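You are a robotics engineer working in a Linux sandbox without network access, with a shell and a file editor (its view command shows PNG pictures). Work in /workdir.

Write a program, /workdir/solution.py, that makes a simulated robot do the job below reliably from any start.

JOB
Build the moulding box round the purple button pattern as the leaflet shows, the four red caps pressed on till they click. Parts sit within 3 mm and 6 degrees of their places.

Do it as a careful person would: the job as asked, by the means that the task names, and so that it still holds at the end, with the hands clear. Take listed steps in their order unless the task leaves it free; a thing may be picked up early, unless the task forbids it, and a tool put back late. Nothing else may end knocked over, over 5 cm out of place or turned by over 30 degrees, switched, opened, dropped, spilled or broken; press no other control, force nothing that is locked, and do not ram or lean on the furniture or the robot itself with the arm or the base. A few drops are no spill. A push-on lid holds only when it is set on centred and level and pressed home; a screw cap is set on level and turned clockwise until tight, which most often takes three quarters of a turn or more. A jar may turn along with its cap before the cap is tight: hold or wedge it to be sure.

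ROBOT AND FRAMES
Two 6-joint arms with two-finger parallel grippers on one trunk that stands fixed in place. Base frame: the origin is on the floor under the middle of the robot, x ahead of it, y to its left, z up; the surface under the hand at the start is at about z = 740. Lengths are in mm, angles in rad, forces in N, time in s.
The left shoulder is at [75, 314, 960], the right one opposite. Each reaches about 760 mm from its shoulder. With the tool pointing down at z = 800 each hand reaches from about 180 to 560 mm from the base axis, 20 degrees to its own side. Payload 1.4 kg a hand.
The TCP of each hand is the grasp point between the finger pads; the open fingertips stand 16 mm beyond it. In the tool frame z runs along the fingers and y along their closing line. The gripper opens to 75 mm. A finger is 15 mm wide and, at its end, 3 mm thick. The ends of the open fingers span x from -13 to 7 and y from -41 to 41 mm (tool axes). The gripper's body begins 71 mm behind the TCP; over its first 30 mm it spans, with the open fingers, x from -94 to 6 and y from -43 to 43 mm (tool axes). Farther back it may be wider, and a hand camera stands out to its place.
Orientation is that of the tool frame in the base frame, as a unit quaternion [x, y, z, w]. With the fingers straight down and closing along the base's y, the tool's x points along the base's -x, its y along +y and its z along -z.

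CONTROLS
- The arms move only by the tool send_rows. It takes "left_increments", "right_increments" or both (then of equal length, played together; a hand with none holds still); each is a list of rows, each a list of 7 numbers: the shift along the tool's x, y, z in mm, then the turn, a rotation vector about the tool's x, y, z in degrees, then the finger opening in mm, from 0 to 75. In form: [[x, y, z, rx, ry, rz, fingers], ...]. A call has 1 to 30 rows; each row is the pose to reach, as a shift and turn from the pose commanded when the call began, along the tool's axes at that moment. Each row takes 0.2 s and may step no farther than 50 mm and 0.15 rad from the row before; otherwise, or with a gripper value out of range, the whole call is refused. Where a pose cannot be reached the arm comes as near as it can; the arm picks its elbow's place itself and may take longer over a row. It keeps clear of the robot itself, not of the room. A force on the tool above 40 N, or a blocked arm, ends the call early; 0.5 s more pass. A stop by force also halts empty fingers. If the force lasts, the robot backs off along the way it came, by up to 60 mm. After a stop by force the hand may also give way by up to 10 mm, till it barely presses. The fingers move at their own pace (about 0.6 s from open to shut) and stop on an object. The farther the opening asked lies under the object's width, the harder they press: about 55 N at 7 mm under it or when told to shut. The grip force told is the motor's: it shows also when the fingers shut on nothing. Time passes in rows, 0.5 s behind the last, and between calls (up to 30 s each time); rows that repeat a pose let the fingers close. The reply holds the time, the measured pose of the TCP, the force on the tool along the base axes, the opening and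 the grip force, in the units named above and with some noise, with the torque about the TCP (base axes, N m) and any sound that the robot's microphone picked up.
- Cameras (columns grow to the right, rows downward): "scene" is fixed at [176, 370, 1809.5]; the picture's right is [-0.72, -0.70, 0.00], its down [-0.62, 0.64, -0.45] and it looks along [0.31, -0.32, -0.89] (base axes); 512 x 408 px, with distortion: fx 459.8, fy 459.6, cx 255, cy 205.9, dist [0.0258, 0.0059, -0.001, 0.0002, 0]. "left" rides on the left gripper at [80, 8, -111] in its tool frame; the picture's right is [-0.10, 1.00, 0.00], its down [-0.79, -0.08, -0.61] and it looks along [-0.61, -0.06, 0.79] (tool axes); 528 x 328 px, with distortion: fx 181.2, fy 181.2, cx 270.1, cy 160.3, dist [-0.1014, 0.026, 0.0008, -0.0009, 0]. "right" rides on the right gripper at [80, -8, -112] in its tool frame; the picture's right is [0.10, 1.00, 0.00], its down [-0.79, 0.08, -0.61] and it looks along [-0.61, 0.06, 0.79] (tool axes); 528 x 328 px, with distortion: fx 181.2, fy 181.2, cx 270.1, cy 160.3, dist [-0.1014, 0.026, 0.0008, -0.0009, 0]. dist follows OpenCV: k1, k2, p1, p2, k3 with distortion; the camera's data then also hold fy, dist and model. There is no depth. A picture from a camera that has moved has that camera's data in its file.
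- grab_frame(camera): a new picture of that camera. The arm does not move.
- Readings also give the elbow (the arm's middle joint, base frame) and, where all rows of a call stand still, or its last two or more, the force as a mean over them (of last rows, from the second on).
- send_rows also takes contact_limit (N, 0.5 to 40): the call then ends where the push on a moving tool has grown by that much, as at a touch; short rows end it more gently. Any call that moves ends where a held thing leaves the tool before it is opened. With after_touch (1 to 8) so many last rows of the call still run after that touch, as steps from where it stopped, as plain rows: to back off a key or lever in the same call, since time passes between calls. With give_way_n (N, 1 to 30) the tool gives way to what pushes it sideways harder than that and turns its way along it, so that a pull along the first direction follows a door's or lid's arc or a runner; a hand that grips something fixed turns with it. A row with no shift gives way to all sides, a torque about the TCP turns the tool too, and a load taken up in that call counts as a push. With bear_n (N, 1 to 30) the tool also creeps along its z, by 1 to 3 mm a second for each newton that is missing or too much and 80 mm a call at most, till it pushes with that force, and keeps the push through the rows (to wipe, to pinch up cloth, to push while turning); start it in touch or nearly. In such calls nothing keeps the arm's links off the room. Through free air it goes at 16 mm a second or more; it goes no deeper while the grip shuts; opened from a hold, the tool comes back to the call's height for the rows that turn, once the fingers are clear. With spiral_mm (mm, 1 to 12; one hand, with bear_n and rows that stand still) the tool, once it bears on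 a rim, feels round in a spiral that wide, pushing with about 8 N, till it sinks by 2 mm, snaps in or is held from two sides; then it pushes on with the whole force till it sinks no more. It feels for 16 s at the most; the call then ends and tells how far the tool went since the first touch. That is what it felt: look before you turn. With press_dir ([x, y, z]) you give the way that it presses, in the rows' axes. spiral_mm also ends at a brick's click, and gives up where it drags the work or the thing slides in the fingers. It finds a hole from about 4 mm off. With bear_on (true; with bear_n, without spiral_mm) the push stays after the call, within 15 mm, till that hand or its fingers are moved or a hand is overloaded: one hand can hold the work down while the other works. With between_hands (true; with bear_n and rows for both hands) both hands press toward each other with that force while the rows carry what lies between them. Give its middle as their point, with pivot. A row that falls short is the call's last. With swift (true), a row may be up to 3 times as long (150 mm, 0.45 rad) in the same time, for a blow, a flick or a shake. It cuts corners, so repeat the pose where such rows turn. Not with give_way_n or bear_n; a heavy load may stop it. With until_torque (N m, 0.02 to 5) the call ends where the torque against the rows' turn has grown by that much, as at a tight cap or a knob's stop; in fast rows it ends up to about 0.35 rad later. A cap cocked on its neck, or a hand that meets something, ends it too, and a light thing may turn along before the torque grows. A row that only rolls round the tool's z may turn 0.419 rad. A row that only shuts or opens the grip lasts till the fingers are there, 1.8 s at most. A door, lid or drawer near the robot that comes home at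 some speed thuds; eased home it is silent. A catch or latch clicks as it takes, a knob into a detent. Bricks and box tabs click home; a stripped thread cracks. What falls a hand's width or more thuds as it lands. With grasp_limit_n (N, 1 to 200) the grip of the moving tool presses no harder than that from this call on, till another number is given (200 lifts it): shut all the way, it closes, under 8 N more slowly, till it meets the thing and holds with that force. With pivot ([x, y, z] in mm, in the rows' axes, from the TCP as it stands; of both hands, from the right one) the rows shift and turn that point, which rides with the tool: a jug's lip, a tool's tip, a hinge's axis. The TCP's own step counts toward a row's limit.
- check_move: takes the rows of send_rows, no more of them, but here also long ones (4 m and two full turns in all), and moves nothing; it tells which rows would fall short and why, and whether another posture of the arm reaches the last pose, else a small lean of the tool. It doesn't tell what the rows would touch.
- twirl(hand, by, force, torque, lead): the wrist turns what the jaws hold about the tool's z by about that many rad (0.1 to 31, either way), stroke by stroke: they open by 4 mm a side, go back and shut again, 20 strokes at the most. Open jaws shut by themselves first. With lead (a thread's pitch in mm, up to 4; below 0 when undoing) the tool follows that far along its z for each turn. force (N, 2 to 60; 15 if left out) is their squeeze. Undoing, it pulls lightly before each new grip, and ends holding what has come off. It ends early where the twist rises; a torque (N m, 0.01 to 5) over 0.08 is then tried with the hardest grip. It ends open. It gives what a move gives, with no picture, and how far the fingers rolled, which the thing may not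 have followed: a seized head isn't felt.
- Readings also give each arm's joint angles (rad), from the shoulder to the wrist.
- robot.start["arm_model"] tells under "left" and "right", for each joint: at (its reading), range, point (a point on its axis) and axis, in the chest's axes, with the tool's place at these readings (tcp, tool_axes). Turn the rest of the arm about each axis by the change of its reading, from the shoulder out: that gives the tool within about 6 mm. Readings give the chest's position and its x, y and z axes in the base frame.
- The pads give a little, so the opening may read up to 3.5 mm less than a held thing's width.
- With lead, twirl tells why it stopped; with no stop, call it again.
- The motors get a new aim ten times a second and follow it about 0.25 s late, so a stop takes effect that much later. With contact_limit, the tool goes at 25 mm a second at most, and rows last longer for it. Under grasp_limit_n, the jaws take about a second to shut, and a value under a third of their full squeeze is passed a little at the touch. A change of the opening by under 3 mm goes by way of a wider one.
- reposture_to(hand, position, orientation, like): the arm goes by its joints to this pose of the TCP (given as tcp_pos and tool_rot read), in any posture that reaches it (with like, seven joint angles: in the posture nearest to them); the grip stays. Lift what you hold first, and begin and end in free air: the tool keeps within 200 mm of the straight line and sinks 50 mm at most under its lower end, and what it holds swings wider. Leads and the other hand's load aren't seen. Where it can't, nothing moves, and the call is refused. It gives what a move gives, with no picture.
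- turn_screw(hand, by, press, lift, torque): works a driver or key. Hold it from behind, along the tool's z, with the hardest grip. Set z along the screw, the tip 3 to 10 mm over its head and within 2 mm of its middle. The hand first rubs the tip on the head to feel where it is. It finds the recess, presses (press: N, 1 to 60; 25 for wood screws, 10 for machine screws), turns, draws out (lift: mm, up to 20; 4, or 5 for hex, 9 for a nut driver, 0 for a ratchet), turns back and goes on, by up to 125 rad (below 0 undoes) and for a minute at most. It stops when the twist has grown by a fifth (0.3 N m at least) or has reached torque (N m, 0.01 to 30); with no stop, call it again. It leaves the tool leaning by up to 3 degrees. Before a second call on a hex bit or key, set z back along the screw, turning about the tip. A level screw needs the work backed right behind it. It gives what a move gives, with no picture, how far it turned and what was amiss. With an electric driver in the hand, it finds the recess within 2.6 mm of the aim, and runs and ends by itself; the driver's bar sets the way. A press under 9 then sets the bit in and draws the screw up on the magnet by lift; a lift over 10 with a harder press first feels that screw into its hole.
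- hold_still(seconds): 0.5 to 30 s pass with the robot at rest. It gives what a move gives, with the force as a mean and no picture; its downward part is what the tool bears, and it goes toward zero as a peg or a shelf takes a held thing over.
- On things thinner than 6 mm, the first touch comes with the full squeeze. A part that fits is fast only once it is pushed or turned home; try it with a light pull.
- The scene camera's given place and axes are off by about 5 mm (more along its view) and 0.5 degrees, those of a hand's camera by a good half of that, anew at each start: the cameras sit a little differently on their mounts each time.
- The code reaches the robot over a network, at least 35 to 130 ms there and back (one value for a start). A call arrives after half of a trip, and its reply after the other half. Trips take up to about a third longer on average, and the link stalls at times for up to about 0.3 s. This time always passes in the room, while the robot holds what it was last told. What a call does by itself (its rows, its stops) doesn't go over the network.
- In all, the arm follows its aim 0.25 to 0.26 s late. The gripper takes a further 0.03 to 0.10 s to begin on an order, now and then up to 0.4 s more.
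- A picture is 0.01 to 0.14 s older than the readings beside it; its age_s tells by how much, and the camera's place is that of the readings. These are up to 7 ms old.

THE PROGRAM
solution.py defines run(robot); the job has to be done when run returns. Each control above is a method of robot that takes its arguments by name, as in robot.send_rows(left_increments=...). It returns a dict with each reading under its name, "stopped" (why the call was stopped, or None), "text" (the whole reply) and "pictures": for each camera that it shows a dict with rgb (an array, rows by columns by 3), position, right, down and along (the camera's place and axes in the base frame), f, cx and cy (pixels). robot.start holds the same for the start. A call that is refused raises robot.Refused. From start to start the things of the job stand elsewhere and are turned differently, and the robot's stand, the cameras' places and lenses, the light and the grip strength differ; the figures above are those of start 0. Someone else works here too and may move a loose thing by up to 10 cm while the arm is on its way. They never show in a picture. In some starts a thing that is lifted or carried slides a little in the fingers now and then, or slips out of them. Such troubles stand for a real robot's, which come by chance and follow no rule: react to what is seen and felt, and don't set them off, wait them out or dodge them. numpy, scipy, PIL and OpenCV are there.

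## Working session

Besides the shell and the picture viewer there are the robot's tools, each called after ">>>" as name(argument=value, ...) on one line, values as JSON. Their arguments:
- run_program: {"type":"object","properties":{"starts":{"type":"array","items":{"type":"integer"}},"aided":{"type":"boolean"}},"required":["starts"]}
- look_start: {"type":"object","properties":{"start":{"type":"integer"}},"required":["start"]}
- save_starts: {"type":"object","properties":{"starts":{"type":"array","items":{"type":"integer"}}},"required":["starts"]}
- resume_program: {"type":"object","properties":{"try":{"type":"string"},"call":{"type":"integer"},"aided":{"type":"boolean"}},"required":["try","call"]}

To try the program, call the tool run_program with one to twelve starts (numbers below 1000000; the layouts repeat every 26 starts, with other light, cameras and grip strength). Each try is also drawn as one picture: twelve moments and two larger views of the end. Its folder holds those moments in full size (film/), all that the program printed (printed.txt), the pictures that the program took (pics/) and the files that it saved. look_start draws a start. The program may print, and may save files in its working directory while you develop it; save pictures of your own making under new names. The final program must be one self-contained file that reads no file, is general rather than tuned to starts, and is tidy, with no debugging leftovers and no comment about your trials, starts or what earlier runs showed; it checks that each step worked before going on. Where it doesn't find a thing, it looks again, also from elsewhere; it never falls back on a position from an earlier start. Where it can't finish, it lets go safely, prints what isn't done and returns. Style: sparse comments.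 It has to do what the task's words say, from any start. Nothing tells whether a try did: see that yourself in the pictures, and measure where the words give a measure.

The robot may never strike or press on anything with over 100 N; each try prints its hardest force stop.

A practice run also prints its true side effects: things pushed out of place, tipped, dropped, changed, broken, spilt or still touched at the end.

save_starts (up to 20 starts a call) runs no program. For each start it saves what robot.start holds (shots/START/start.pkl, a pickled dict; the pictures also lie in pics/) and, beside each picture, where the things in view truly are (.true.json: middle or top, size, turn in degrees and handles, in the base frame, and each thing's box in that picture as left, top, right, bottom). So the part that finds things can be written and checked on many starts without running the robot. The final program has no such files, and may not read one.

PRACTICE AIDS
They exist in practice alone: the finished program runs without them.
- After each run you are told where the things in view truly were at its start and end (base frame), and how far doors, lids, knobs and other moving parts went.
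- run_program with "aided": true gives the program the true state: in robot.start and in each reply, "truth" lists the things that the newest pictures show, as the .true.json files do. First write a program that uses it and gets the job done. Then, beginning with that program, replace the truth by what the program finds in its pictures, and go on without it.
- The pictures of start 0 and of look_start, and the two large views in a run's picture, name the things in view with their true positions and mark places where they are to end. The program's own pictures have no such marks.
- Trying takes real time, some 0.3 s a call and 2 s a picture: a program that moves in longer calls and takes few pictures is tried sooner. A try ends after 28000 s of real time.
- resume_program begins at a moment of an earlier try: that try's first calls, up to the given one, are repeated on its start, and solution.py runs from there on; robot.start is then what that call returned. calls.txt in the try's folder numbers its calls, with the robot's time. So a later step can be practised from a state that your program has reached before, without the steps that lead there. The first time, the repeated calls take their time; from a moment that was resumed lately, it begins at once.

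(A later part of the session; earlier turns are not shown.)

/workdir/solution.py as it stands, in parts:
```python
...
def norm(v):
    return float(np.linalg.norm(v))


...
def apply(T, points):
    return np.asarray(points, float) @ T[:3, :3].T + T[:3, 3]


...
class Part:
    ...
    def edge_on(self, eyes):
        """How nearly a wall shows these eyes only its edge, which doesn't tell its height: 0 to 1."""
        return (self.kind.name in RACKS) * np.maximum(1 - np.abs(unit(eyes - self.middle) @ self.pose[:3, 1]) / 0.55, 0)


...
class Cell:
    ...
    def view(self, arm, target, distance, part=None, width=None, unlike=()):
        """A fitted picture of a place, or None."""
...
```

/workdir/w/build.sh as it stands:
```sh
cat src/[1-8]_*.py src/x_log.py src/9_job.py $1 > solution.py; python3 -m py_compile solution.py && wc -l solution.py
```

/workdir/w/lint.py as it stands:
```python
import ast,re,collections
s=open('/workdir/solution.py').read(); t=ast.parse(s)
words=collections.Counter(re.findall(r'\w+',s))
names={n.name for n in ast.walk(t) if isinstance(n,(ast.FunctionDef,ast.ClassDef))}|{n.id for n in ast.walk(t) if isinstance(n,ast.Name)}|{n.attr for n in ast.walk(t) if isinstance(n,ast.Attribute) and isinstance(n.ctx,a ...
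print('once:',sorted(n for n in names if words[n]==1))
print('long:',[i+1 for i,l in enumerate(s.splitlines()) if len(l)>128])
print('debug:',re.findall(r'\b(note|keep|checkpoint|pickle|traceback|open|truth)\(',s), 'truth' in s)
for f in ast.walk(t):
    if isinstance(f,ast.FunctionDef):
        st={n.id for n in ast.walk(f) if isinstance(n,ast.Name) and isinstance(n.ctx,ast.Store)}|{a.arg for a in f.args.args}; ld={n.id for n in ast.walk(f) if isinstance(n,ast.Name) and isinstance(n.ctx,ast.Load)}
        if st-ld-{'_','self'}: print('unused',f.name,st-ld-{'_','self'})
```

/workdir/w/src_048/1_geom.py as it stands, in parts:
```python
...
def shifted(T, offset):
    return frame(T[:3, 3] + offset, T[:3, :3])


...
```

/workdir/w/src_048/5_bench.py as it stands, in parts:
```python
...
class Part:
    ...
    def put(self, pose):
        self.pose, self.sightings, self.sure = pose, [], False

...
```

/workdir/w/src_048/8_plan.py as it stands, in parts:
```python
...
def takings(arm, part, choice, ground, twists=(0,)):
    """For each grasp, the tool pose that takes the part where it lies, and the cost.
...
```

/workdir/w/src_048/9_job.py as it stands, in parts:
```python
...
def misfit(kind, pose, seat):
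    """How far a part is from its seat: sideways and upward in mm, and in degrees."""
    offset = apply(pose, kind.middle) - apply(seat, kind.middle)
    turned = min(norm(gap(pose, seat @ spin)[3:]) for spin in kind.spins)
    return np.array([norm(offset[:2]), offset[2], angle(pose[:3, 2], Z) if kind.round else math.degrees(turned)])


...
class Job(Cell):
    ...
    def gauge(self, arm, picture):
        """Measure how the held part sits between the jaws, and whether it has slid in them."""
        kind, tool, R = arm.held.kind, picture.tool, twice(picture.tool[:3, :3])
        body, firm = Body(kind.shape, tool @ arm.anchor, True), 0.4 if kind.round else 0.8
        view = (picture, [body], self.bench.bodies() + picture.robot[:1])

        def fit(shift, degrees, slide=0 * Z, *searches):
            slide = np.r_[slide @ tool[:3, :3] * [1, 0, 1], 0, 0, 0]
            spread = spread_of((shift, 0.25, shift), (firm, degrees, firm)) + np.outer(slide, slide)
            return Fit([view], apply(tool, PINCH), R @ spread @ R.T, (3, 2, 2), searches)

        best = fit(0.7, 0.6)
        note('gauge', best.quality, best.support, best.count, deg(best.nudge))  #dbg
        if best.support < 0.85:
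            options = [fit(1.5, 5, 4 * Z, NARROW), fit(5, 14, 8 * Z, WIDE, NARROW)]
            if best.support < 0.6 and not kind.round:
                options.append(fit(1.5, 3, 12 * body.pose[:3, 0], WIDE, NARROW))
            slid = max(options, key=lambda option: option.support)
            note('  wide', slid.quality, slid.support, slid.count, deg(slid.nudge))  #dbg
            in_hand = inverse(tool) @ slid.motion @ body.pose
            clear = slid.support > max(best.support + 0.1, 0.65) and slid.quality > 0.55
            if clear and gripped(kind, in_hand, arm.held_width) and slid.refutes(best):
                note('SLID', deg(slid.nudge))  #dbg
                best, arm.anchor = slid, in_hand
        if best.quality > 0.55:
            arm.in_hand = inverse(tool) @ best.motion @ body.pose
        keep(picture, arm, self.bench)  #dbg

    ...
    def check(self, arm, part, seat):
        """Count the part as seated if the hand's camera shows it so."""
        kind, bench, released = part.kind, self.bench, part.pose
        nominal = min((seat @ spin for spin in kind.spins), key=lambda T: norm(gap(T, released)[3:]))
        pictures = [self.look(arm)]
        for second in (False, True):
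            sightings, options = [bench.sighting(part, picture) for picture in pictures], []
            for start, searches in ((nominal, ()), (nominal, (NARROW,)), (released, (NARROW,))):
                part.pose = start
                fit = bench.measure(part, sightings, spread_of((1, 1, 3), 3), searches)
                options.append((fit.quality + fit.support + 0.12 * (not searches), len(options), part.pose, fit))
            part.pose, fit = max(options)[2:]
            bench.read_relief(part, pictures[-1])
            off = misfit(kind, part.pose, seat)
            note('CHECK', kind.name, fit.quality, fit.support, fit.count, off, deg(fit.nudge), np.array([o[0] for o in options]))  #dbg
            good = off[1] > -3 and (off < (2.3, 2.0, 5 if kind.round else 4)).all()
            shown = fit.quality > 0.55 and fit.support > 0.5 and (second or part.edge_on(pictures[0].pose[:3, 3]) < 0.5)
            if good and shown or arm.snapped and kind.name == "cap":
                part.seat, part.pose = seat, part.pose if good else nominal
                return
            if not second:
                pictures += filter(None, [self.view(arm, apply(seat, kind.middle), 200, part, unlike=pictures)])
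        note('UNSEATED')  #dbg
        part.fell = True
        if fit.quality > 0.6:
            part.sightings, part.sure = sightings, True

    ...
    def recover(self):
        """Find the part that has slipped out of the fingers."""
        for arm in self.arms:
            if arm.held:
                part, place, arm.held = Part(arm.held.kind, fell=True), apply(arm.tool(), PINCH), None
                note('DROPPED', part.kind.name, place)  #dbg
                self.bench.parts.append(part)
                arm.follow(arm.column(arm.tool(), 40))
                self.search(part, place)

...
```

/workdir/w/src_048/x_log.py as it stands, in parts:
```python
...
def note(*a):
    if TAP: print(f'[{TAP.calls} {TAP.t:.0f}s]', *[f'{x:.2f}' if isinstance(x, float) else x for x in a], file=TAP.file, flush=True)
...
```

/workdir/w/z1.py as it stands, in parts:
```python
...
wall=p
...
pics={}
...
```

View /workdir/w/a.png

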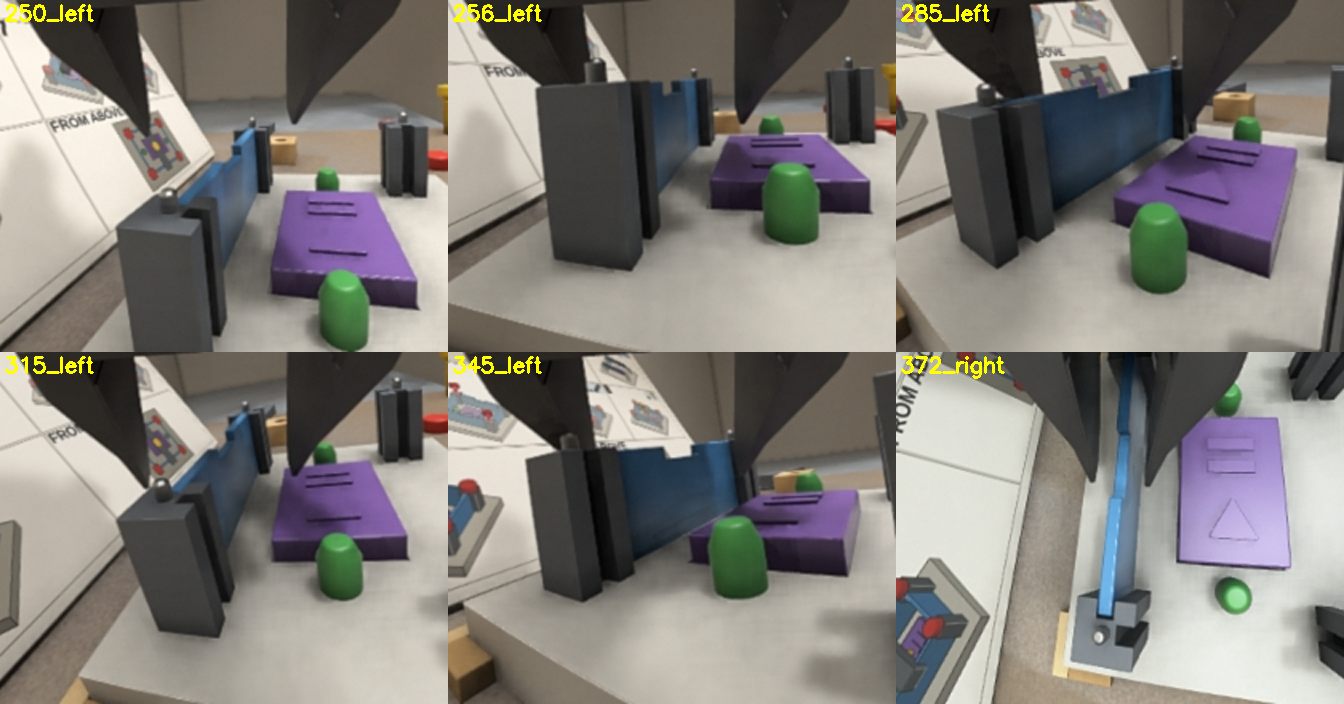

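```bash
cd /workdir && cat src/8_plan.py
```

```text
# ---------------------------------------------------------------- planning

BULK = np.array([(0, 0, 0), (-94, 0, -65), (95, 0, -100), (-41, -85, -166), (-41, 85, -166), (-125, 0, -166)], float)
CHEST = (885, 930), (183, 130)  # at two heights, how far ahead of the robot's middle the hand must stay


def rocked(tools, pivots, ways, slants=1.0):
    """Each tool pose raised, turned across and about its closing line and twisted, in each way: ways x poses."""
    closing = tools[..., :3, 1]
    rises, rolls, pitches, twists = (np.reshape(column, (-1,) + (1,) * closing.ndim) for column in np.transpose(ways))
    vectors = np.radians(rolls * slants * unit(np.cross(Z, closing)) + pitches * closing)
    R = Rotation.from_rotvec((twists * Z + 0 * closing).reshape(-1, 3), True) * Rotation.from_rotvec(vectors.reshape(-1, 3))
    R = R.as_matrix().reshape(vectors.shape + (3,))
    motions = np.zeros(vectors.shape[:-1] + (4, 4))
    motions[..., :3, :3], motions[..., 3, 3] = R, 1
    motions[..., :3, 3] = pivots - (R @ pivots[..., None])[..., 0] + rises * Z
    return motions @ tools


def reach_cost(arm, tools, rise, leniency=0.0, fussy=0.3, slope=0.45):
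    """What speaks against these tool poses and those just above them; infinite out of reach."""
    cost = np.full(tools.shape[:-2], np.inf)
    usable = (tools[..., 2, 2] < -0.3) & (np.abs(tools[..., 2, 1]) < slope)
    low = tools[usable]
    high = low.copy()
    high[:, 2, 3] += np.broadcast_to(rise, usable.shape)[usable]
    q = arm.rough_joints(low)
    slack = np.minimum(arm.kin.slack(q), arm.kin.slack(arm.rough_joints(high)) + 0.02) + leniency
    cost[usable] = np.where(slack > 0.08, (np.maximum(0.22 - slack, 0) / 0.07) ** 2, np.inf) + 3 * (1 + low[:, 2, 2])
    cost[usable] += fussy * (np.maximum(1.15 - q[:, 2], 0) / 0.25) ** 2
    bulk = placed(inverse(arm.calibration.stand) @ low, BULK)
    ahead = (bulk[..., 0] - np.interp(bulk[..., 2], *CHEST)).min(1)
    cost[usable] += np.where(ahead > 0, np.maximum(15 - ahead, 0) / 6, np.inf)
    for pose, penalty in arm.barred:
        near = np.linalg.norm(placed(low, BULK) - apply(pose, BULK), axis=-1).max(1) < 45
        cost[usable] += np.where(near, penalty, 0)
    return cost


def tightness(room):
    return np.where(room > 0, 2.5 * np.exp(-np.abs(room) / 1.5), np.inf)


def room_cost(arm, tools, opening, ground, leniency=0.0):
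    hand, needed = hand_points(round(opening))
    rooms = []
    for some in np.array_split(tools, 1 + len(tools) // 100):
        points = placed(some, hand)
        near_robot = (apply(inverse(arm.calibration.stand), points)[..., 0] < 130) & (points[..., 2] < 50)
        rooms.append((np.where(near_robot, -9, ground.clearance(points)) - needed).min(-1))
    return tightness(np.concatenate(rooms) + leniency)


def sight_line(arm):
    return PINCH + (arm.mount[:3, 3] - PINCH) * np.linspace(0.15, 0.75, 12)[:, None]


def sight_cost(arm, tools, ground):
    """What speaks against poses at which something stands between the camera and the fingertips."""
    return 3 * np.clip(1 - ground.clearance(placed(tools, sight_line(arm))).min(-1) / 8, 0, 1.5)


def cheapest(arm, tools, cost, openings, ground, leniency=0.0):
    """Of several tool poses for each grasp (ways x grasps), the best one that has room, and its cost."""
    tools, cost = tools.reshape(-1, len(openings), 4, 4), cost.reshape(-1, len(openings))
    finite = np.isfinite(cost)
    tried = finite & (cost.argsort(0).argsort(0) < 2000 // max(finite.any(0).sum(), 1) + 3)
    total = np.full(cost.shape, np.inf)
    for opening in np.unique(openings):
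        some = tried & (openings == opening)
        total[some] = cost[some] + room_cost(arm, tools[some], opening, ground, leniency)
    total[tried] += sight_cost(arm, tools[tried], ground)
    return tools[total.argmin(0), np.arange(len(openings))], total.min(0)


def takings(arm, part, choice, ground, twists=(0,)):
    """For each grasp, the tool pose that takes the part where it lies, and the cost.

    With a twist the jaws, wide open, stand across the part at that angle and turn it as they shut.
    """
    kind, (grasps, widths, costs, slants) = part.kind, choice
    tools = (part.pose @ kind.spins[:None if kind.round else 1])[:, None] @ grasps
    ways = np.array(list(itertools.product([0], [0] if kind.round else np.linspace(-1, 1, 9), [0], twists)))
    tools = rocked(tools, tools[..., :3, :3] @ PINCH + tools[..., :3, 3], ways, slants[:, None])
    shares, twisted = np.abs(ways.T[[1, 3], :, None, None])
    aslant = (shares * slants) ** 2 * 3 / np.maximum(slants, 8) ** 2 + shares * slants / 8 + twisted / 15
    cost = reach_cost(arm, tools, 25, part.leniency / 100) + aslant + 4 * tools[..., 2, 1] ** 2 + costs
    if any(twists):
        cost[..., np.abs(grasps[:, 0, 1]) > 0.5] = np.inf
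        return cheapest(arm, tools, cost, 0 * widths + 75, Ground([part.body()], ground), part.leniency / 2)
    return cheapest(arm, tools, cost, widths + 7, ground, part.leniency)


def seatings(arm, kind, seat, grasps, widths, ground, leniency=0.0):
    """For each grasp, the tool pose at which the part is let go in its seat, and the cost."""
    ways, costs = kind.lets * [1.0, 1, 1, 0], kind.lets[:, 3, None, None]
    ways[:, 0] += np.abs(kind.points[:, 1]).max() * np.sin(np.radians(np.hypot(ways[:, 1], ways[:, 2])))
    tools = rocked((seat @ kind.spins)[:, None] @ grasps, seat[:3, 3], ways)
    cost = reach_cost(arm, tools, (kind.entry + 5 - kind.lets[:, 0])[:, None, None], leniency / 30, 1.0)
    too_flat = (np.maximum(tools[..., 2, 2] + 0.62, 0) / 0.06) ** 2
    return cheapest(arm, tools, 1.5 * cost + costs + too_flat, widths + 4, ground, leniency)


def set_downs(kind, ground, stands):
    """Poses in which a part can be left to wait, their costs, and for each the poses that it then counts as."""
    spots = np.array(list(itertools.product(range(-170, 101, 15), range(-340, 341, 15), [0])))
    around = np.array([turn(Z, a) @ X * r for a in range(0, 360, 12) for r in np.linspace(0, kind.radius + 12, 9)])
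    near, far = (ground.height.ravel()[ground.cells(spots[:, None] + around * s)] for s in (1, 1 + 45 / kind.radius))
    taken = (np.abs(near) > 0.5).mean(1)
    free, crowding, chosen = taken == taken.min(), (far > 10).mean(1) + 20 * taken, []
    for spacing, i in itertools.product((55, 20), np.argsort(crowding + RNG.random(len(spots)) / 50)):
        if free[i] and len(chosen) < 20 and all(norm(spots[i] - spots[k]) > spacing for k in chosen):
            chosen.append(i)
    flat = Ground([Body(Shape([box((-99, 99), (-99, 99), (TABLE, 0), "board")]))])
    rests = [(np.eye(4), {"pin": 4, "short wall": 6, "notched wall": 6}.get(kind.name, 0), 0)]
    if kind.round:
        lying = angle(settled(kind, frame(R=turn(Y, -90)) @ frame(-kind.middle), flat)[:3, 2], Z)
        tilts = [(-lying, 2, 1)] + [(-14, 1.5, 0), (14, 1.5, 0)] * (kind.name != "pin")
        tilts += [(-lying - 12, 6, 1)] * (kind.name == "cap" and not stands)
        rests += [(dropped(kind, frame(R=turn(Y, tilt)), flat), cost, ends_as) for tilt, cost, ends_as in tilts]
    elif kind.name in RACKS or not stands:
        for axis, tilt in itertools.product([X] if kind.name in RACKS else [X, Y], (-90, 90)):
            rests.append((dropped(kind, frame(R=turn(axis, tilt)) @ frame(-kind.middle), flat), 9, len(rests)))
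    options = []
    for i in chosen:
        first = len(options)
        for (pose, cost, ends_as), k in itertools.product(rests, range(24)):
            alike = first + 24 * ends_as + (np.arange(24) if kind.round and ends_as == 0 else np.full(24, k))
            options.append((frame(spots[i], turn(Z, 15 * k)) @ pose, cost + 6 * crowding[i], alike))
    for (x, half), y, yaw in itertools.product(RAILS, range(-90, 91, 15), (-90, 90)) if kind.name in RACKS else ():
        pose, overlap = frame((x, RACK_Y + y, 0), turn(Z, yaw)), half + kind.points[:, 0].max() - abs(y)
        if overlap > 20 and ground.lift(apply(pose, kind.points * [1.1, 0, 1])) < 0.5:
            options.append((pose, abs(y) / 60, np.full(24, len(options))))
    return tuple(map(np.array, zip(*options)))


def clear_of(kind, pose, points):
    return (kind.shape.clearance(apply(inverse(pose), points), 9) > 7).all()


def meetings(arm):
    """Tool poses, high over the near side of the bench, in which an arm can hold a part out to the other."""
    inward = -1 if arm.side == "left" else 1
    choices = itertools.product((390, 450), range(0, 121, 20), range(15, 61, 15), range(-180, 180, 15))
    return arm.calibration.stand @ np.array([frame((x, 0, 950), tool_down(inward * azimuth, lean, roll))
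                                             for x, azimuth, lean, roll in choices])


def hands_apart(tools, openings, other_opening):
    """The room between a hand at the origin and others, while each comes in or draws back along its fingers."""
    shape = Shape(finger_solids(other_opening) + [PALM] + WRIST.solids)
    rooms = []
    for tool, opening in zip(tools, openings):
        points = apply(tool, hand_points(round(opening))[0][::3])
        rooms.append(shape.clearance(np.vstack([points, points - 30 * tool[:3, 2], points + 30 * Z]), 20).min())
    return np.array(rooms)


class Route:
    """The cheapest way to bring a part to its seat, with set-downs for a new grasp or the other arm if need be.

    With no seat, any set-down that keeps clear of the given points will do. With regrasp, a set-down comes first.
    A fallen part that one hand can't stand up is passed to the other in the air.
    """

    HOP, DEAR = 6.0, 20.0

    def __init__(self, arms, part, ground, seat=None, keep_clear=np.zeros((0, 3)), regrasp=False):
        self.arms, self.part, self.kind, self.ground = arms, part, part.kind, ground
        self.seat, self.keep_clear, self.grasps = seat, keep_clear, self.kind.grasps
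        self.regrasp = regrasp or self.kind.name == "pattern" and not part.upright
        self.astray = part.fell or over_base(part.middle) or not (part.upright or self.kind.round)
        if self.astray:
            spare = self.kind.spare_grasps
            costs = np.min([takings(arm, part, spare, ground)[1] for arm in arms], axis=0)
            some = np.argsort(costs + 4 * RNG.random(len(costs)))[:min(np.isfinite(costs).sum(), 150)]
            self.grasps = Grasps(*(np.concatenate([usual, more[some]]) for usual, more in zip(self.grasps, spare)))
        grasps, widths = self.grasps[:2]
        self.direct = np.array([np.inf * widths if seat is None else seatings(arm, self.kind, seat, grasps, widths, ground)[1]
                                for arm in arms])

    def stops(self):
        """The set-down poses, the cost of going on from each, and the cost of going on with each arm and grasp."""
        kind, (grasps, widths, grip_costs, _) = self.kind, self.grasps
        poses, base, alike = set_downs(kind, self.ground, self.part.upright)
        table = np.full((len(self.arms), len(poses), len(grasps)), np.inf, np.float32)
        hands = [hand_points(round(width + 7)) for width in widths]
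        for up in np.unique(poses[:, 2].round(3), axis=0):
            floor = tightness(np.array([(points @ (up @ g)[:3] + up @ g[:, 3] - needed).min()
                                        for g, (points, needed) in zip(grasps, hands)]))
            rows, columns = np.flatnonzero((poses[:, 2].round(3) == up).all(1)), np.flatnonzero(np.isfinite(floor))
            for (k, arm), some in itertools.product(enumerate(self.arms), np.array_split(rows, 8)):
                table[k][np.ix_(some, columns)] = reach_cost(arm, poses[some, None] @ grasps[columns], 25) + floor[columns]
        if self.seat is None:
            onward = np.where([clear_of(kind, pose, self.keep_clear) for pose in poses], base, np.inf)
            return poses, onward, (table + onward[:, None]).min(1)
        via = np.inf
        for _ in range(3):
            onward = (table + (np.minimum(self.direct, via) + grip_costs)[:, None]).min((0, 2))[alike].min(1) + base + self.HOP
            via = (table + onward[:, None]).min(1)
        return poses, onward, via if self.regrasp else np.minimum(self.direct, via)

    def first_grasp(self, ground=None):
        """(cost, arm, tool pose, index of the grasp) with which to begin."""
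        ground = ground or self.ground
        tools, costs = map(np.array, zip(*[takings(arm, self.part, self.grasps, ground) for arm in self.arms]))
        if (self.kind.name == "bridge" or self.part.fell and not self.kind.round) and (costs + self.direct).min() > 5:
            for k, arm in enumerate(self.arms):
                others, twisted = takings(arm, self.part, self.grasps, ground, (-40, -20, 20, 40))
                tools[k][twisted < costs[k]], costs[k] = others[twisted < costs[k]], np.minimum(costs[k], twisted)
        total = costs + self.direct
        if self.regrasp or total.min() > costs.min() + self.HOP + 2:
            total = costs + self.stops[2]
        cheap = np.argsort(costs, None)[:30:4] if self.astray and not self.kind.round else np.zeros(0, int)
        for k, grasp in zip(*np.unravel_index(cheap, costs.shape)):
            if costs[k, grasp] + self.DEAR < total.min():
                passed = self.handover(self.arms[k], *(column[grasp] for column in self.grasps[:2]))[0]
                total[k, grasp] = min(total[k, grasp], costs[k, grasp] + passed)
        k, grasp = np.unravel_index(total.argmin(), total.shape)
        return total[k, grasp], self.arms[k], tools[k, grasp], grasp

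    def release(self, arm, grasp, width):
        """(cost, tool pose, whether that is the seat) for the part as it is held."""
        best = (np.inf, self.part.pose @ grasp, False)
        if self.seat is not None and not self.regrasp:
            tools, costs = seatings(arm, self.kind, self.seat, grasp[None], np.array([width]), self.ground, 1.0)
            best = (costs[0], tools[0], True) if np.isfinite(costs[0]) else best
        if best[0] > self.HOP + 4:
            poses, onward, _ = self.stops
            spins = heading(grasp[:3, 1]) + np.array([-90, 90]) if self.kind.round else [0]
            tools = np.concatenate([poses @ frame(R=turn(Z, -spin)) @ grasp for spin in spins])
            cost = reach_cost(arm, tools, 25, 0.03) + np.tile(onward, len(spins))
            some = np.argsort(cost)[:300]
            cost = cost[some] + room_cost(arm, tools[some], width + 7, self.ground, 1.0)
            if cost.min() < best[0] - 2:
                best = (cost.min(), tools[some[cost.argmin()]], False)
        return best

    def handover(self, giver, grasp, width):
        """(cost, the giver's tool pose, the other arm's grasp, its width) for passing on the part as it is held."""
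        k, (grasps, widths, grip_costs, _) = int(giver is self.arms[0]), self.grasps
        others, onward = inverse(grasp) @ grasps, self.stops[2][k] + 2 * grip_costs
        usable = np.flatnonzero(np.isfinite(onward) & (others[:, 2, 2] < 0.55))
        room = hands_apart(others[usable], widths[usable] + 20, width + 12)
        usable, room = usable[room > 5], room[room > 5]
        tools = meetings(giver)
        cost = reach_cost(giver, tools, 0, slope=1)
        tools, cost = tools[cost < 5], cost[cost < 5]
        if not len(usable) or not len(tools):
            return np.inf, None, None, None
        takers = tools[:, None] @ others[usable]
        facing = np.sign(apply(self.arms[k].calibration.stand, self.arms[k].kin.base)[1] - tools[0, 1, 3])
        cost = cost[:, None] + reach_cost(self.arms[k], takers, 0, slope=1) + onward[usable] + (20 - room) / 5
        cost[(takers[..., 1, 2] * facing > -0.15) | (tools[:, None, 1, 2] * facing < 0.15)] = np.inf
        i, j = np.unravel_index(cost.argmin(), cost.shape)
        return cost[i, j] + 2 * self.HOP, tools[i], grasps[usable[j]], widths[usable[j]]


def next_route(arms, bench, parts, seat):
    """The route to take next: that of a part astray on the base, of one for the seat, or of another that is in its way."""
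    for part in bench.standing():
        if part.seat is None and over_base(part.middle):
            route = Route(arms, part, bench.ground(part), seat if part in parts else None, regrasp=True)
            if np.isfinite(route.first_grasp()[0]):
                return route
    options = []
    for part in parts:
        route = Route(arms, part, bench.ground(part), seat)
        options.append((route.first_grasp()[0], len(options), route))
    for _, _, route in options[:] if min(options)[0] > 9 else ():
        part = route.part
        near = [p for p in bench.standing(part) if p.seat is None and norm(p.middle - part.middle) < 130 + p.kind.radius]
        near = sorted(near, key=lambda p: norm(p.middle - part.middle) - p.kind.radius)[:4]
        for group in [*itertools.combinations(near, 1), *itertools.combinations(near[:3], 2)]:
            if Route.HOP * len(group) + 2 > min(options)[0]:
                break
            cost, arm, tool, grasp = route.first_grasp(bench.ground(part, *group))
            cost += Route.HOP * len(group)
            if cost < min(options)[0]:
                hand = apply(tool, np.vstack([hand_points(round(route.grasps.widths[grasp] + 10))[0], sight_line(arm)]))
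                if not any(clear_of(other.kind, other.pose, hand) for other in group):
                    asides = [Route(arms, other, bench.ground(other), None, hand) for other in group]
                    costs = [aside.first_grasp()[0] for aside in asides]
                    options.append((cost + sum(costs) / 2, len(options), asides[np.argmin(costs)]))
    return min(options)[2] if np.isfinite(min(options)[0]) else None


def shoved(part, point, step, ground):
    """The poses that a part goes through as a fingertip pushes it step by step, until it runs into something."""
    kind, poses = part.kind, [part.pose]
    limit = max(ground.lift(apply(part.pose, kind.points)), 0) + 3
    for at in point + np.arange(12)[:, None] * step:
        lever = np.cross(Z, at - apply(poses[-1], kind.middle))
        spin = lever @ step / (lever @ lever + 0.3 * kind.radius ** 2)
        moved = [pivoted(at, np.r_[step, turned * Z]) @ poses[-1] for turned in (spin, 0)]
        moved = [pose for pose in moved if ground.lift(apply(pose, kind.points)) < limit]
        if not moved or angle(moved[0][:3, 0], part.pose[:3, 0]) > 45:
            break
        if (np.abs(apply(moved[0], kind.middle)) > np.maximum(np.abs(part.middle), (170, 340, 999))).any():
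            break
        poses.append(moved[0])
    return poses


def stroke(arm, part, point, step, count, ground):
    """(cost, tool poses) for the shut fingers to come up to a point of the part and go on by so many steps at most."""
    hand, around = hand_points(0)[0], Ground([part.body()], ground)
    level = max(ground.height.ravel()[ground.cells(point - step * np.linspace(0, 2.5, 9)[:, None])].max() + 1.5, point[2] - 7)
    outward = heading(point - apply(arm.calibration.stand, arm.kin.base))
    choices = itertools.product((-30, 0, 30), range(0, 61, 10), range(-90, 91, 45))
    tools = np.array([frame(point, tool_down(outward + off, lean, roll)) for off, lean, roll in choices])
    tools = tools @ frame(-TIP_CORNERS.mean(0))
    tools[:, 2, 3] += level - placed(tools, hand)[..., 2].min(1)
    tools = np.array([frame(k * step) for k in range(-2, count + 1)])[:, None] @ tools
    cost = reach_cost(arm, tools, 25, 0.03)
    cost[np.isfinite(cost)] += room_cost(arm, tools[np.isfinite(cost)], 0, ground, 0.5)
    cost[0] += room_cost(arm, tools[0], 0, around, 0.5)
    cost = np.maximum.accumulate(cost)
    length = np.isfinite(cost).any(1).sum()
    if length < 4 or level > around.height.ravel()[around.cells(point + step / 3)] - 2.5:
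        return np.inf, []
    return cost[length - 1].min(), tools[:length, cost[length - 1].argmin()]


def best_shove(arms, part, ground):
    """(arm, tool poses, the part's likely pose) for pushing a part to where it can be grasped; None if it can't be pushed."""
    kind, points, options = part.kind, apply(part.pose, part.kind.points), []
    few = Grasps(*(column[::3] for column in kind.grasps))
    for degrees, share in itertools.product(range(0, 360, 45), [0.5] if kind.round else np.linspace(0.1, 0.9, 5)):
        way, across, _ = turn(Z, heading(part.pose[:3, 0]) + degrees).T
        line = (points @ across).min() + share * np.ptp(points @ across)
        point = points[np.argmin(points @ way + 2 * np.abs(points @ across - line))]
        poses = shoved(part, point, 8 * way, ground)
        cost, k, tools = min((cost, k, tools) for k, arm in enumerate(arms)
                             for cost, tools in [stroke(arm, part, point, 8 * way, len(poses) - 1, ground)])
        if np.isfinite(cost):
            after = Part(kind, settled(kind, poses[len(tools) - 3], ground))
            cost += min(20, *(takings(arm, after, few, ground, twists)[1].min() for arm in arms for twists in ([0], [-35, 35])))
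            options.append((cost + after.middle[0] / 15 - len(tools) / 3 + 4 * RNG.random(), len(options),
                            arms[k], tools, after.pose))
    return min(options)[2:] if options else None
```

```bash
cd /workdir && for n in 214 216 220 223 228 231 438 442 446 450; do echo "$n $(cut -c1-150 runs/048_start534/pics/${n}_left.json)"; done; sed -n 388,408p runs/048_start534/calls.txt | tr '\n' ';'; grep -n "lets" src/3_kit.py; python3 - <<'E'
import cv2,numpy as np
d='runs/048_start534/pics/'
N=['216_left','220_left','223_left','228_left','438_left','442_left','446_left','450_left']
ims=[]
for n in N:
    im=cv2.imread(d+n+'.png')[40:220,170:370][::-1,::-1]
    im=cv2.resize(im,None,fx=2,fy=2,interpolation=cv2.INTER_CUBIC); cv2.putText(im,n,(4,20),0,0.7,(0,255,255),2); ims.append(im)
cv2.imwrite('w/a.png',np.vstack([np.hstack(ims[:4]),np.hstack(ims[4:])]))
E
```

```text
214 {"position": [426.3, -28.6, 914.7], "right": [0.0595, 0.9982, 0.0124], "down": [0.1547, -0.0215, 0.9877], "along": [0.9862, -0.0568, -0.1557], "f": 18
216 {"position": [426.3, -27.1, 914.5], "right": [0.0654, 0.9977, 0.0187], "down": [0.1559, -0.0288, 0.9874], "along": [0.9856, -0.0615, -0.1574], "f": 18
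220 {"position": [427.0, -27.8, 899.0], "right": [0.0662, 0.9974, 0.0299], "down": [0.1708, -0.0409, 0.9845], "along": [0.9831, -0.0601, -0.1731], "f": 18
223 {"position": [424.0, -29.2, 865.4], "right": [0.0648, 0.9975, 0.0258], "down": [0.1482, -0.0353, 0.9883], "along": [0.9869, -0.0603, -0.1501], "f": 18
228 {"position": [419.5, -29.0, 885.1], "right": [0.081, 0.9965, 0.0232], "down": [0.1836, -0.0378, 0.9823], "along": [0.9796, -0.0753, -0.1861], "f": 181
231 {"position": [439.5, 116.3, 883.9], "right": [0.8624, 0.5002, 0.0771], "down": [-0.0628, -0.0455, 0.997], "along": [0.5023, -0.8646, -0.0079], "f": 18
438 {"position": [423.1, -27.9, 915.3], "right": [0.0657, 0.9975, 0.0273], "down": [0.1407, -0.0364, 0.9894], "along": [0.9878, -0.0613, -0.1428], "f": 18
442 {"position": [423.4, -27.9, 901.6], "right": [0.0677, 0.9969, 0.0404], "down": [0.1558, -0.0505, 0.9865], "along": [0.9855, -0.0604, -0.1587], "f": 18
446 {"position": [422.9, -27.6, 879.0], "right": [0.0666, 0.9975, 0.0246], "down": [0.1328, -0.0333, 0.9906], "along": [0.9889, -0.0627, -0.1347], "f": 18
450 {"position": [424.1, -28.0, 920.1], "right": [0.0667, 0.9975, 0.0201], "down": [0.1263, -0.0283, 0.9916], "along": [0.9898, -0.0636, -0.1279], "f": 18
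388 663.2 s grab_frame;389 664.3 s send_rows;390 665.2 s send_rows;391 666.2 s send_rows;392 667.2 s send_rows;393 667.2 s grab_frame;394 668.8 s send_rows;395 671.2 s send_rows;396 672.0 s send_rows;397 672.0 s grab_frame;398 674.4 s send_rows;399 675.1 s send_rows;400 675.2 s grab_frame;401 676.2 s send_rows;402 677.2 s send_rows;403 678.9 s send_rows;404 679.0 s grab_frame;405 694.0 s send_rows;406 695.2 s send_rows;407 695.9 s reposture_to;408 696.8 s reposture_to;90:    entry: the height from which it is let into its seat. lets: (height, roll, pitch, cost) at which it may be let go.
93:    def __init__(self, name, solids, middle, spins, rests, grips, entry, lets):
103:        self.lets = np.unique(np.vstack([np.array([(0, 0, 0, 0)] + lets) * [1, s, s, 1] for s in (-1, 1)]), axis=0)
152:    wall_lets, pitches = [(8, 0, 0, 0.6), (16, 0, 0, 1), (16, 2, 0, 1.6), (24, 2, 0, 3)], [(0, 0, 5, 1), (0, 0, 10, 3)]
167:             POST - PLATE, wall_lets),
171:             POST - PLATE, wall_lets),
```

View /workdir/w/a.png

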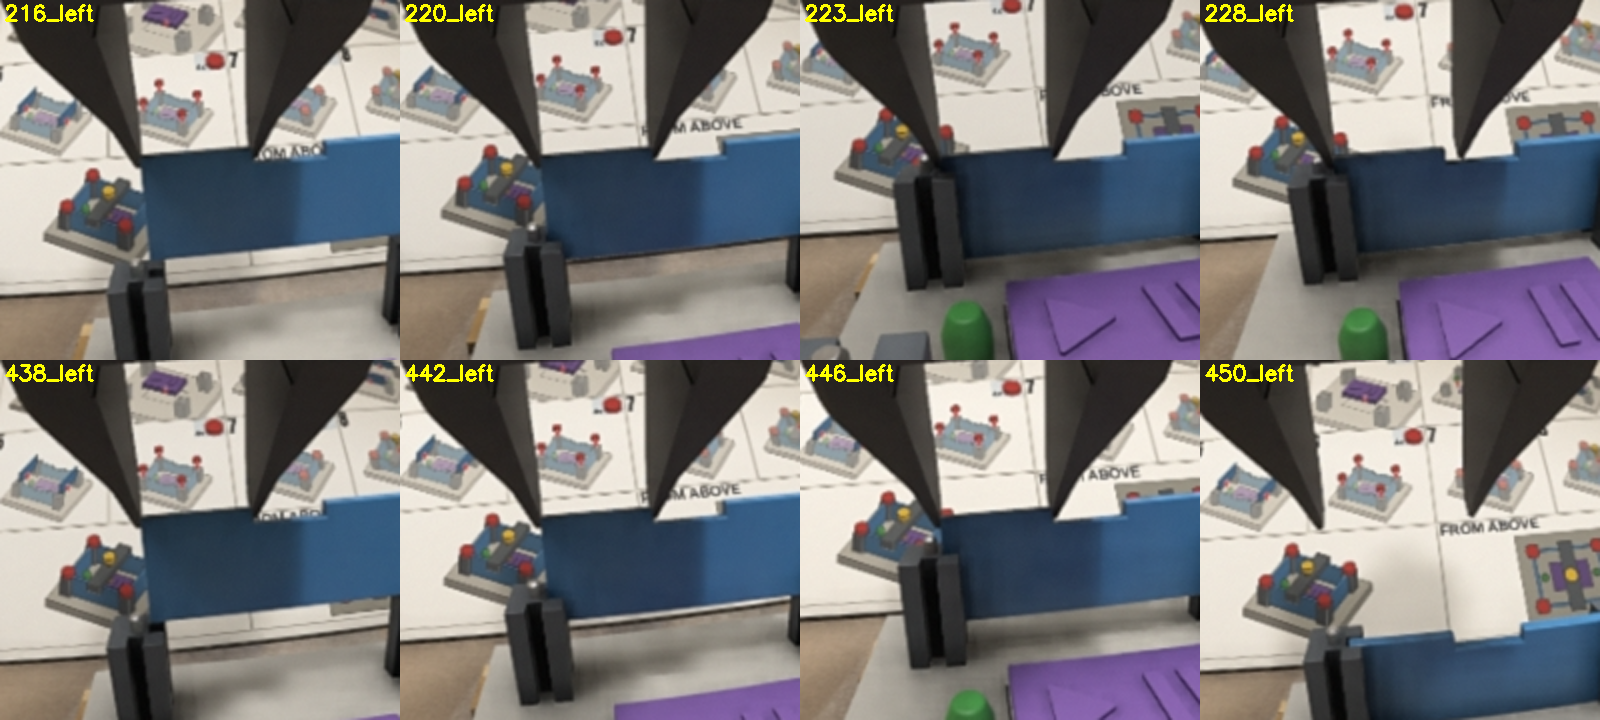

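```bash
cd /workdir && python3 - <<'E'
def sub(f,a,b):
    s=open(f).read(); assert s.count(a)==1,(f,a,s.count(a)); open(f,'w').write(s.replace(a,b))
J='src/9_job.py'
sub(J,'''        """Count the part as seated if the hand's camera shows it so."""''',
      '''        """Count the part as seated if the hand's camera shows it so. It may sink home only as the hand leaves."""''')
sub(J,'''        for second in (False, True):
            sightings, options''','''        for again in range(3):
            if again:
                pictures = pictures[-1:]
                pictures += filter(None, [self.view(arm, apply(seat, kind.middle), 200, part, unlike=pictures)])
            sightings, options''')
sub(J,"and (second or part.edge_on(","and (again or part.edge_on(")
sub(J,'''            if not second:
                pictures += filter(None, [self.view(arm, apply(seat, kind.middle), 200, part, unlike=pictures)])
        note('UNSEATED')  #dbg
''','''        note('UNSEATED')  #dbg
        print(f"The {kind.name} does not sit right; it will be set in again.")
''')
sub(J,'''                note('DROPPED', part.kind.name, place)  #dbg
''','''                note('DROPPED', part.kind.name, place)  #dbg
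                print(f"The {part.kind.name} has slipped out of the fingers.")
''')
sub(J,'''                note('SLID', deg(slid.nudge))  #dbg
''','''                note('SLID', deg(slid.nudge))  #dbg
                print(f"The {kind.name} has shifted in the fingers.")
''')
P='src/8_plan.py'
sub(P,'''        self.astray = part.fell or''','''        self.slotted = seat is not None and part.upright and norm((part.middle - seat[:3, 3])[:2]) < 5
        self.astray = part.fell or''')
sub(P,'''                others, twisted = takings(arm, self.part, self.grasps, ground, (-40, -20, 20, 40))
''','''                others, twisted = takings(arm, self.part, self.grasps, ground, (-40, -20, 20, 40))
                twisted += 2 * self.DEAR * self.slotted  # its seat keeps it from turning
''')
E
sh w/final.sh; python3 w/lint.py; diff w/solution_048.py solution.py
```

```text
2529 solution.py
once: ['run', 'setattr', 'staticmethod', 'tuple', 'vars']
long: []
debug: [] False
1934a1935
>         self.slotted = seat is not None and part.upright and norm((part.middle - seat[:3, 3])[:2]) < 5
1973a1975
>                 twisted += 2 * self.DEAR * self.slotted  # its seat keeps it from turning
2175a2178
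>                 print(f"The {kind.name} has shifted in the fingers.")
2398c2401
<         """Count the part as seated if the hand's camera shows it so."""
---
>         """Count the part as seated if the hand's camera shows it so. It may sink home only as the hand leaves."""
2402c2405,2408
<         for second in (False, True):
---
>         for again in range(3):
>             if again:
>                 pictures = pictures[-1:]
>                 pictures += filter(None, [self.view(arm, apply(seat, kind.middle), 200, part, unlike=pictures)])
2412c2418
<             shown = fit.quality > 0.55 and fit.support > 0.5 and (second or part.edge_on(pictures[0].pose[:3, 3]) < 0.5)
---
>             shown = fit.quality > 0.55 and fit.support > 0.5 and (again or part.edge_on(pictures[0].pose[:3, 3]) < 0.5)
2416,2417c2422
<             if not second:
<                 pictures += filter(None, [self.view(arm, apply(seat, kind.middle), 200, part, unlike=pictures)])
---
>         print(f"The {kind.name} does not sit right; it will be set in again.")
2438a2444
>                 print(f"The {part.kind.name} has slipped out of the fingers.")
```

```bash
cd /workdir && sed '/^for names in/,$d' w/z1.py > w/z3.py && cat >> w/z3.py <<'E'
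import types
for seq in (['228_left','231_left','239_right'],['228_left','231_left','242_right'],['228_left','228_left','228_left'],['228_left',None,None]):
    it=iter([pics.get(n) for n in seq]); job=Job.__new__(Job); job.bench=bench
    job.look=lambda arm:next(it); job.view=lambda *a,**k:next(it)
    wall.seat=None; wall.put(shifted(seat,5*Z)); wall.fell=False
    job.check(types.SimpleNamespace(snapped=False),wall,seat)
    print(seq,'seated' if wall.seat is not None else 'rejected',misfit(wall.kind,wall.pose,seat))
E
python3 w/z3.py
```

```text
228_left (0.8862745098039215, 510) [-88.46  44.18 131.52] edge 0.0
231_left (0.9628571428571429, 700) [-78.12 192.46 133.18] edge 0.05068400879055479
239_right (0.9712230215827338, 556) [-98.52 -67.05 183.41] edge 0.0
242_right (0.9474358974358974, 780) [-141.35   57.52  119.28] edge 0.0
256_left (0.8903703703703704, 675) [  8.96 141.49  66.93] edge 0.4776978902302641
['228_left', '231_left', '239_right'] seated [ 0.24 -0.02  0.66]
['228_left', '231_left', '242_right'] seated [ 0.64 -0.85  0.21]
The notched wall does not sit right; it will be set in again.
['228_left', '228_left', '228_left'] rejected [0.72 7.02 0.55]
The notched wall does not sit right; it will be set in again.
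['228_left', None, None] rejected [0.61 7.1  0.69]
```

```bash
cd /workdir && cp solution.py w/solution_049.py && cp -r src w/src_049 && md5sum solution.py
```

```text
2e73ff5bbc03d1447a91e5becd8211aa  solution.py
```

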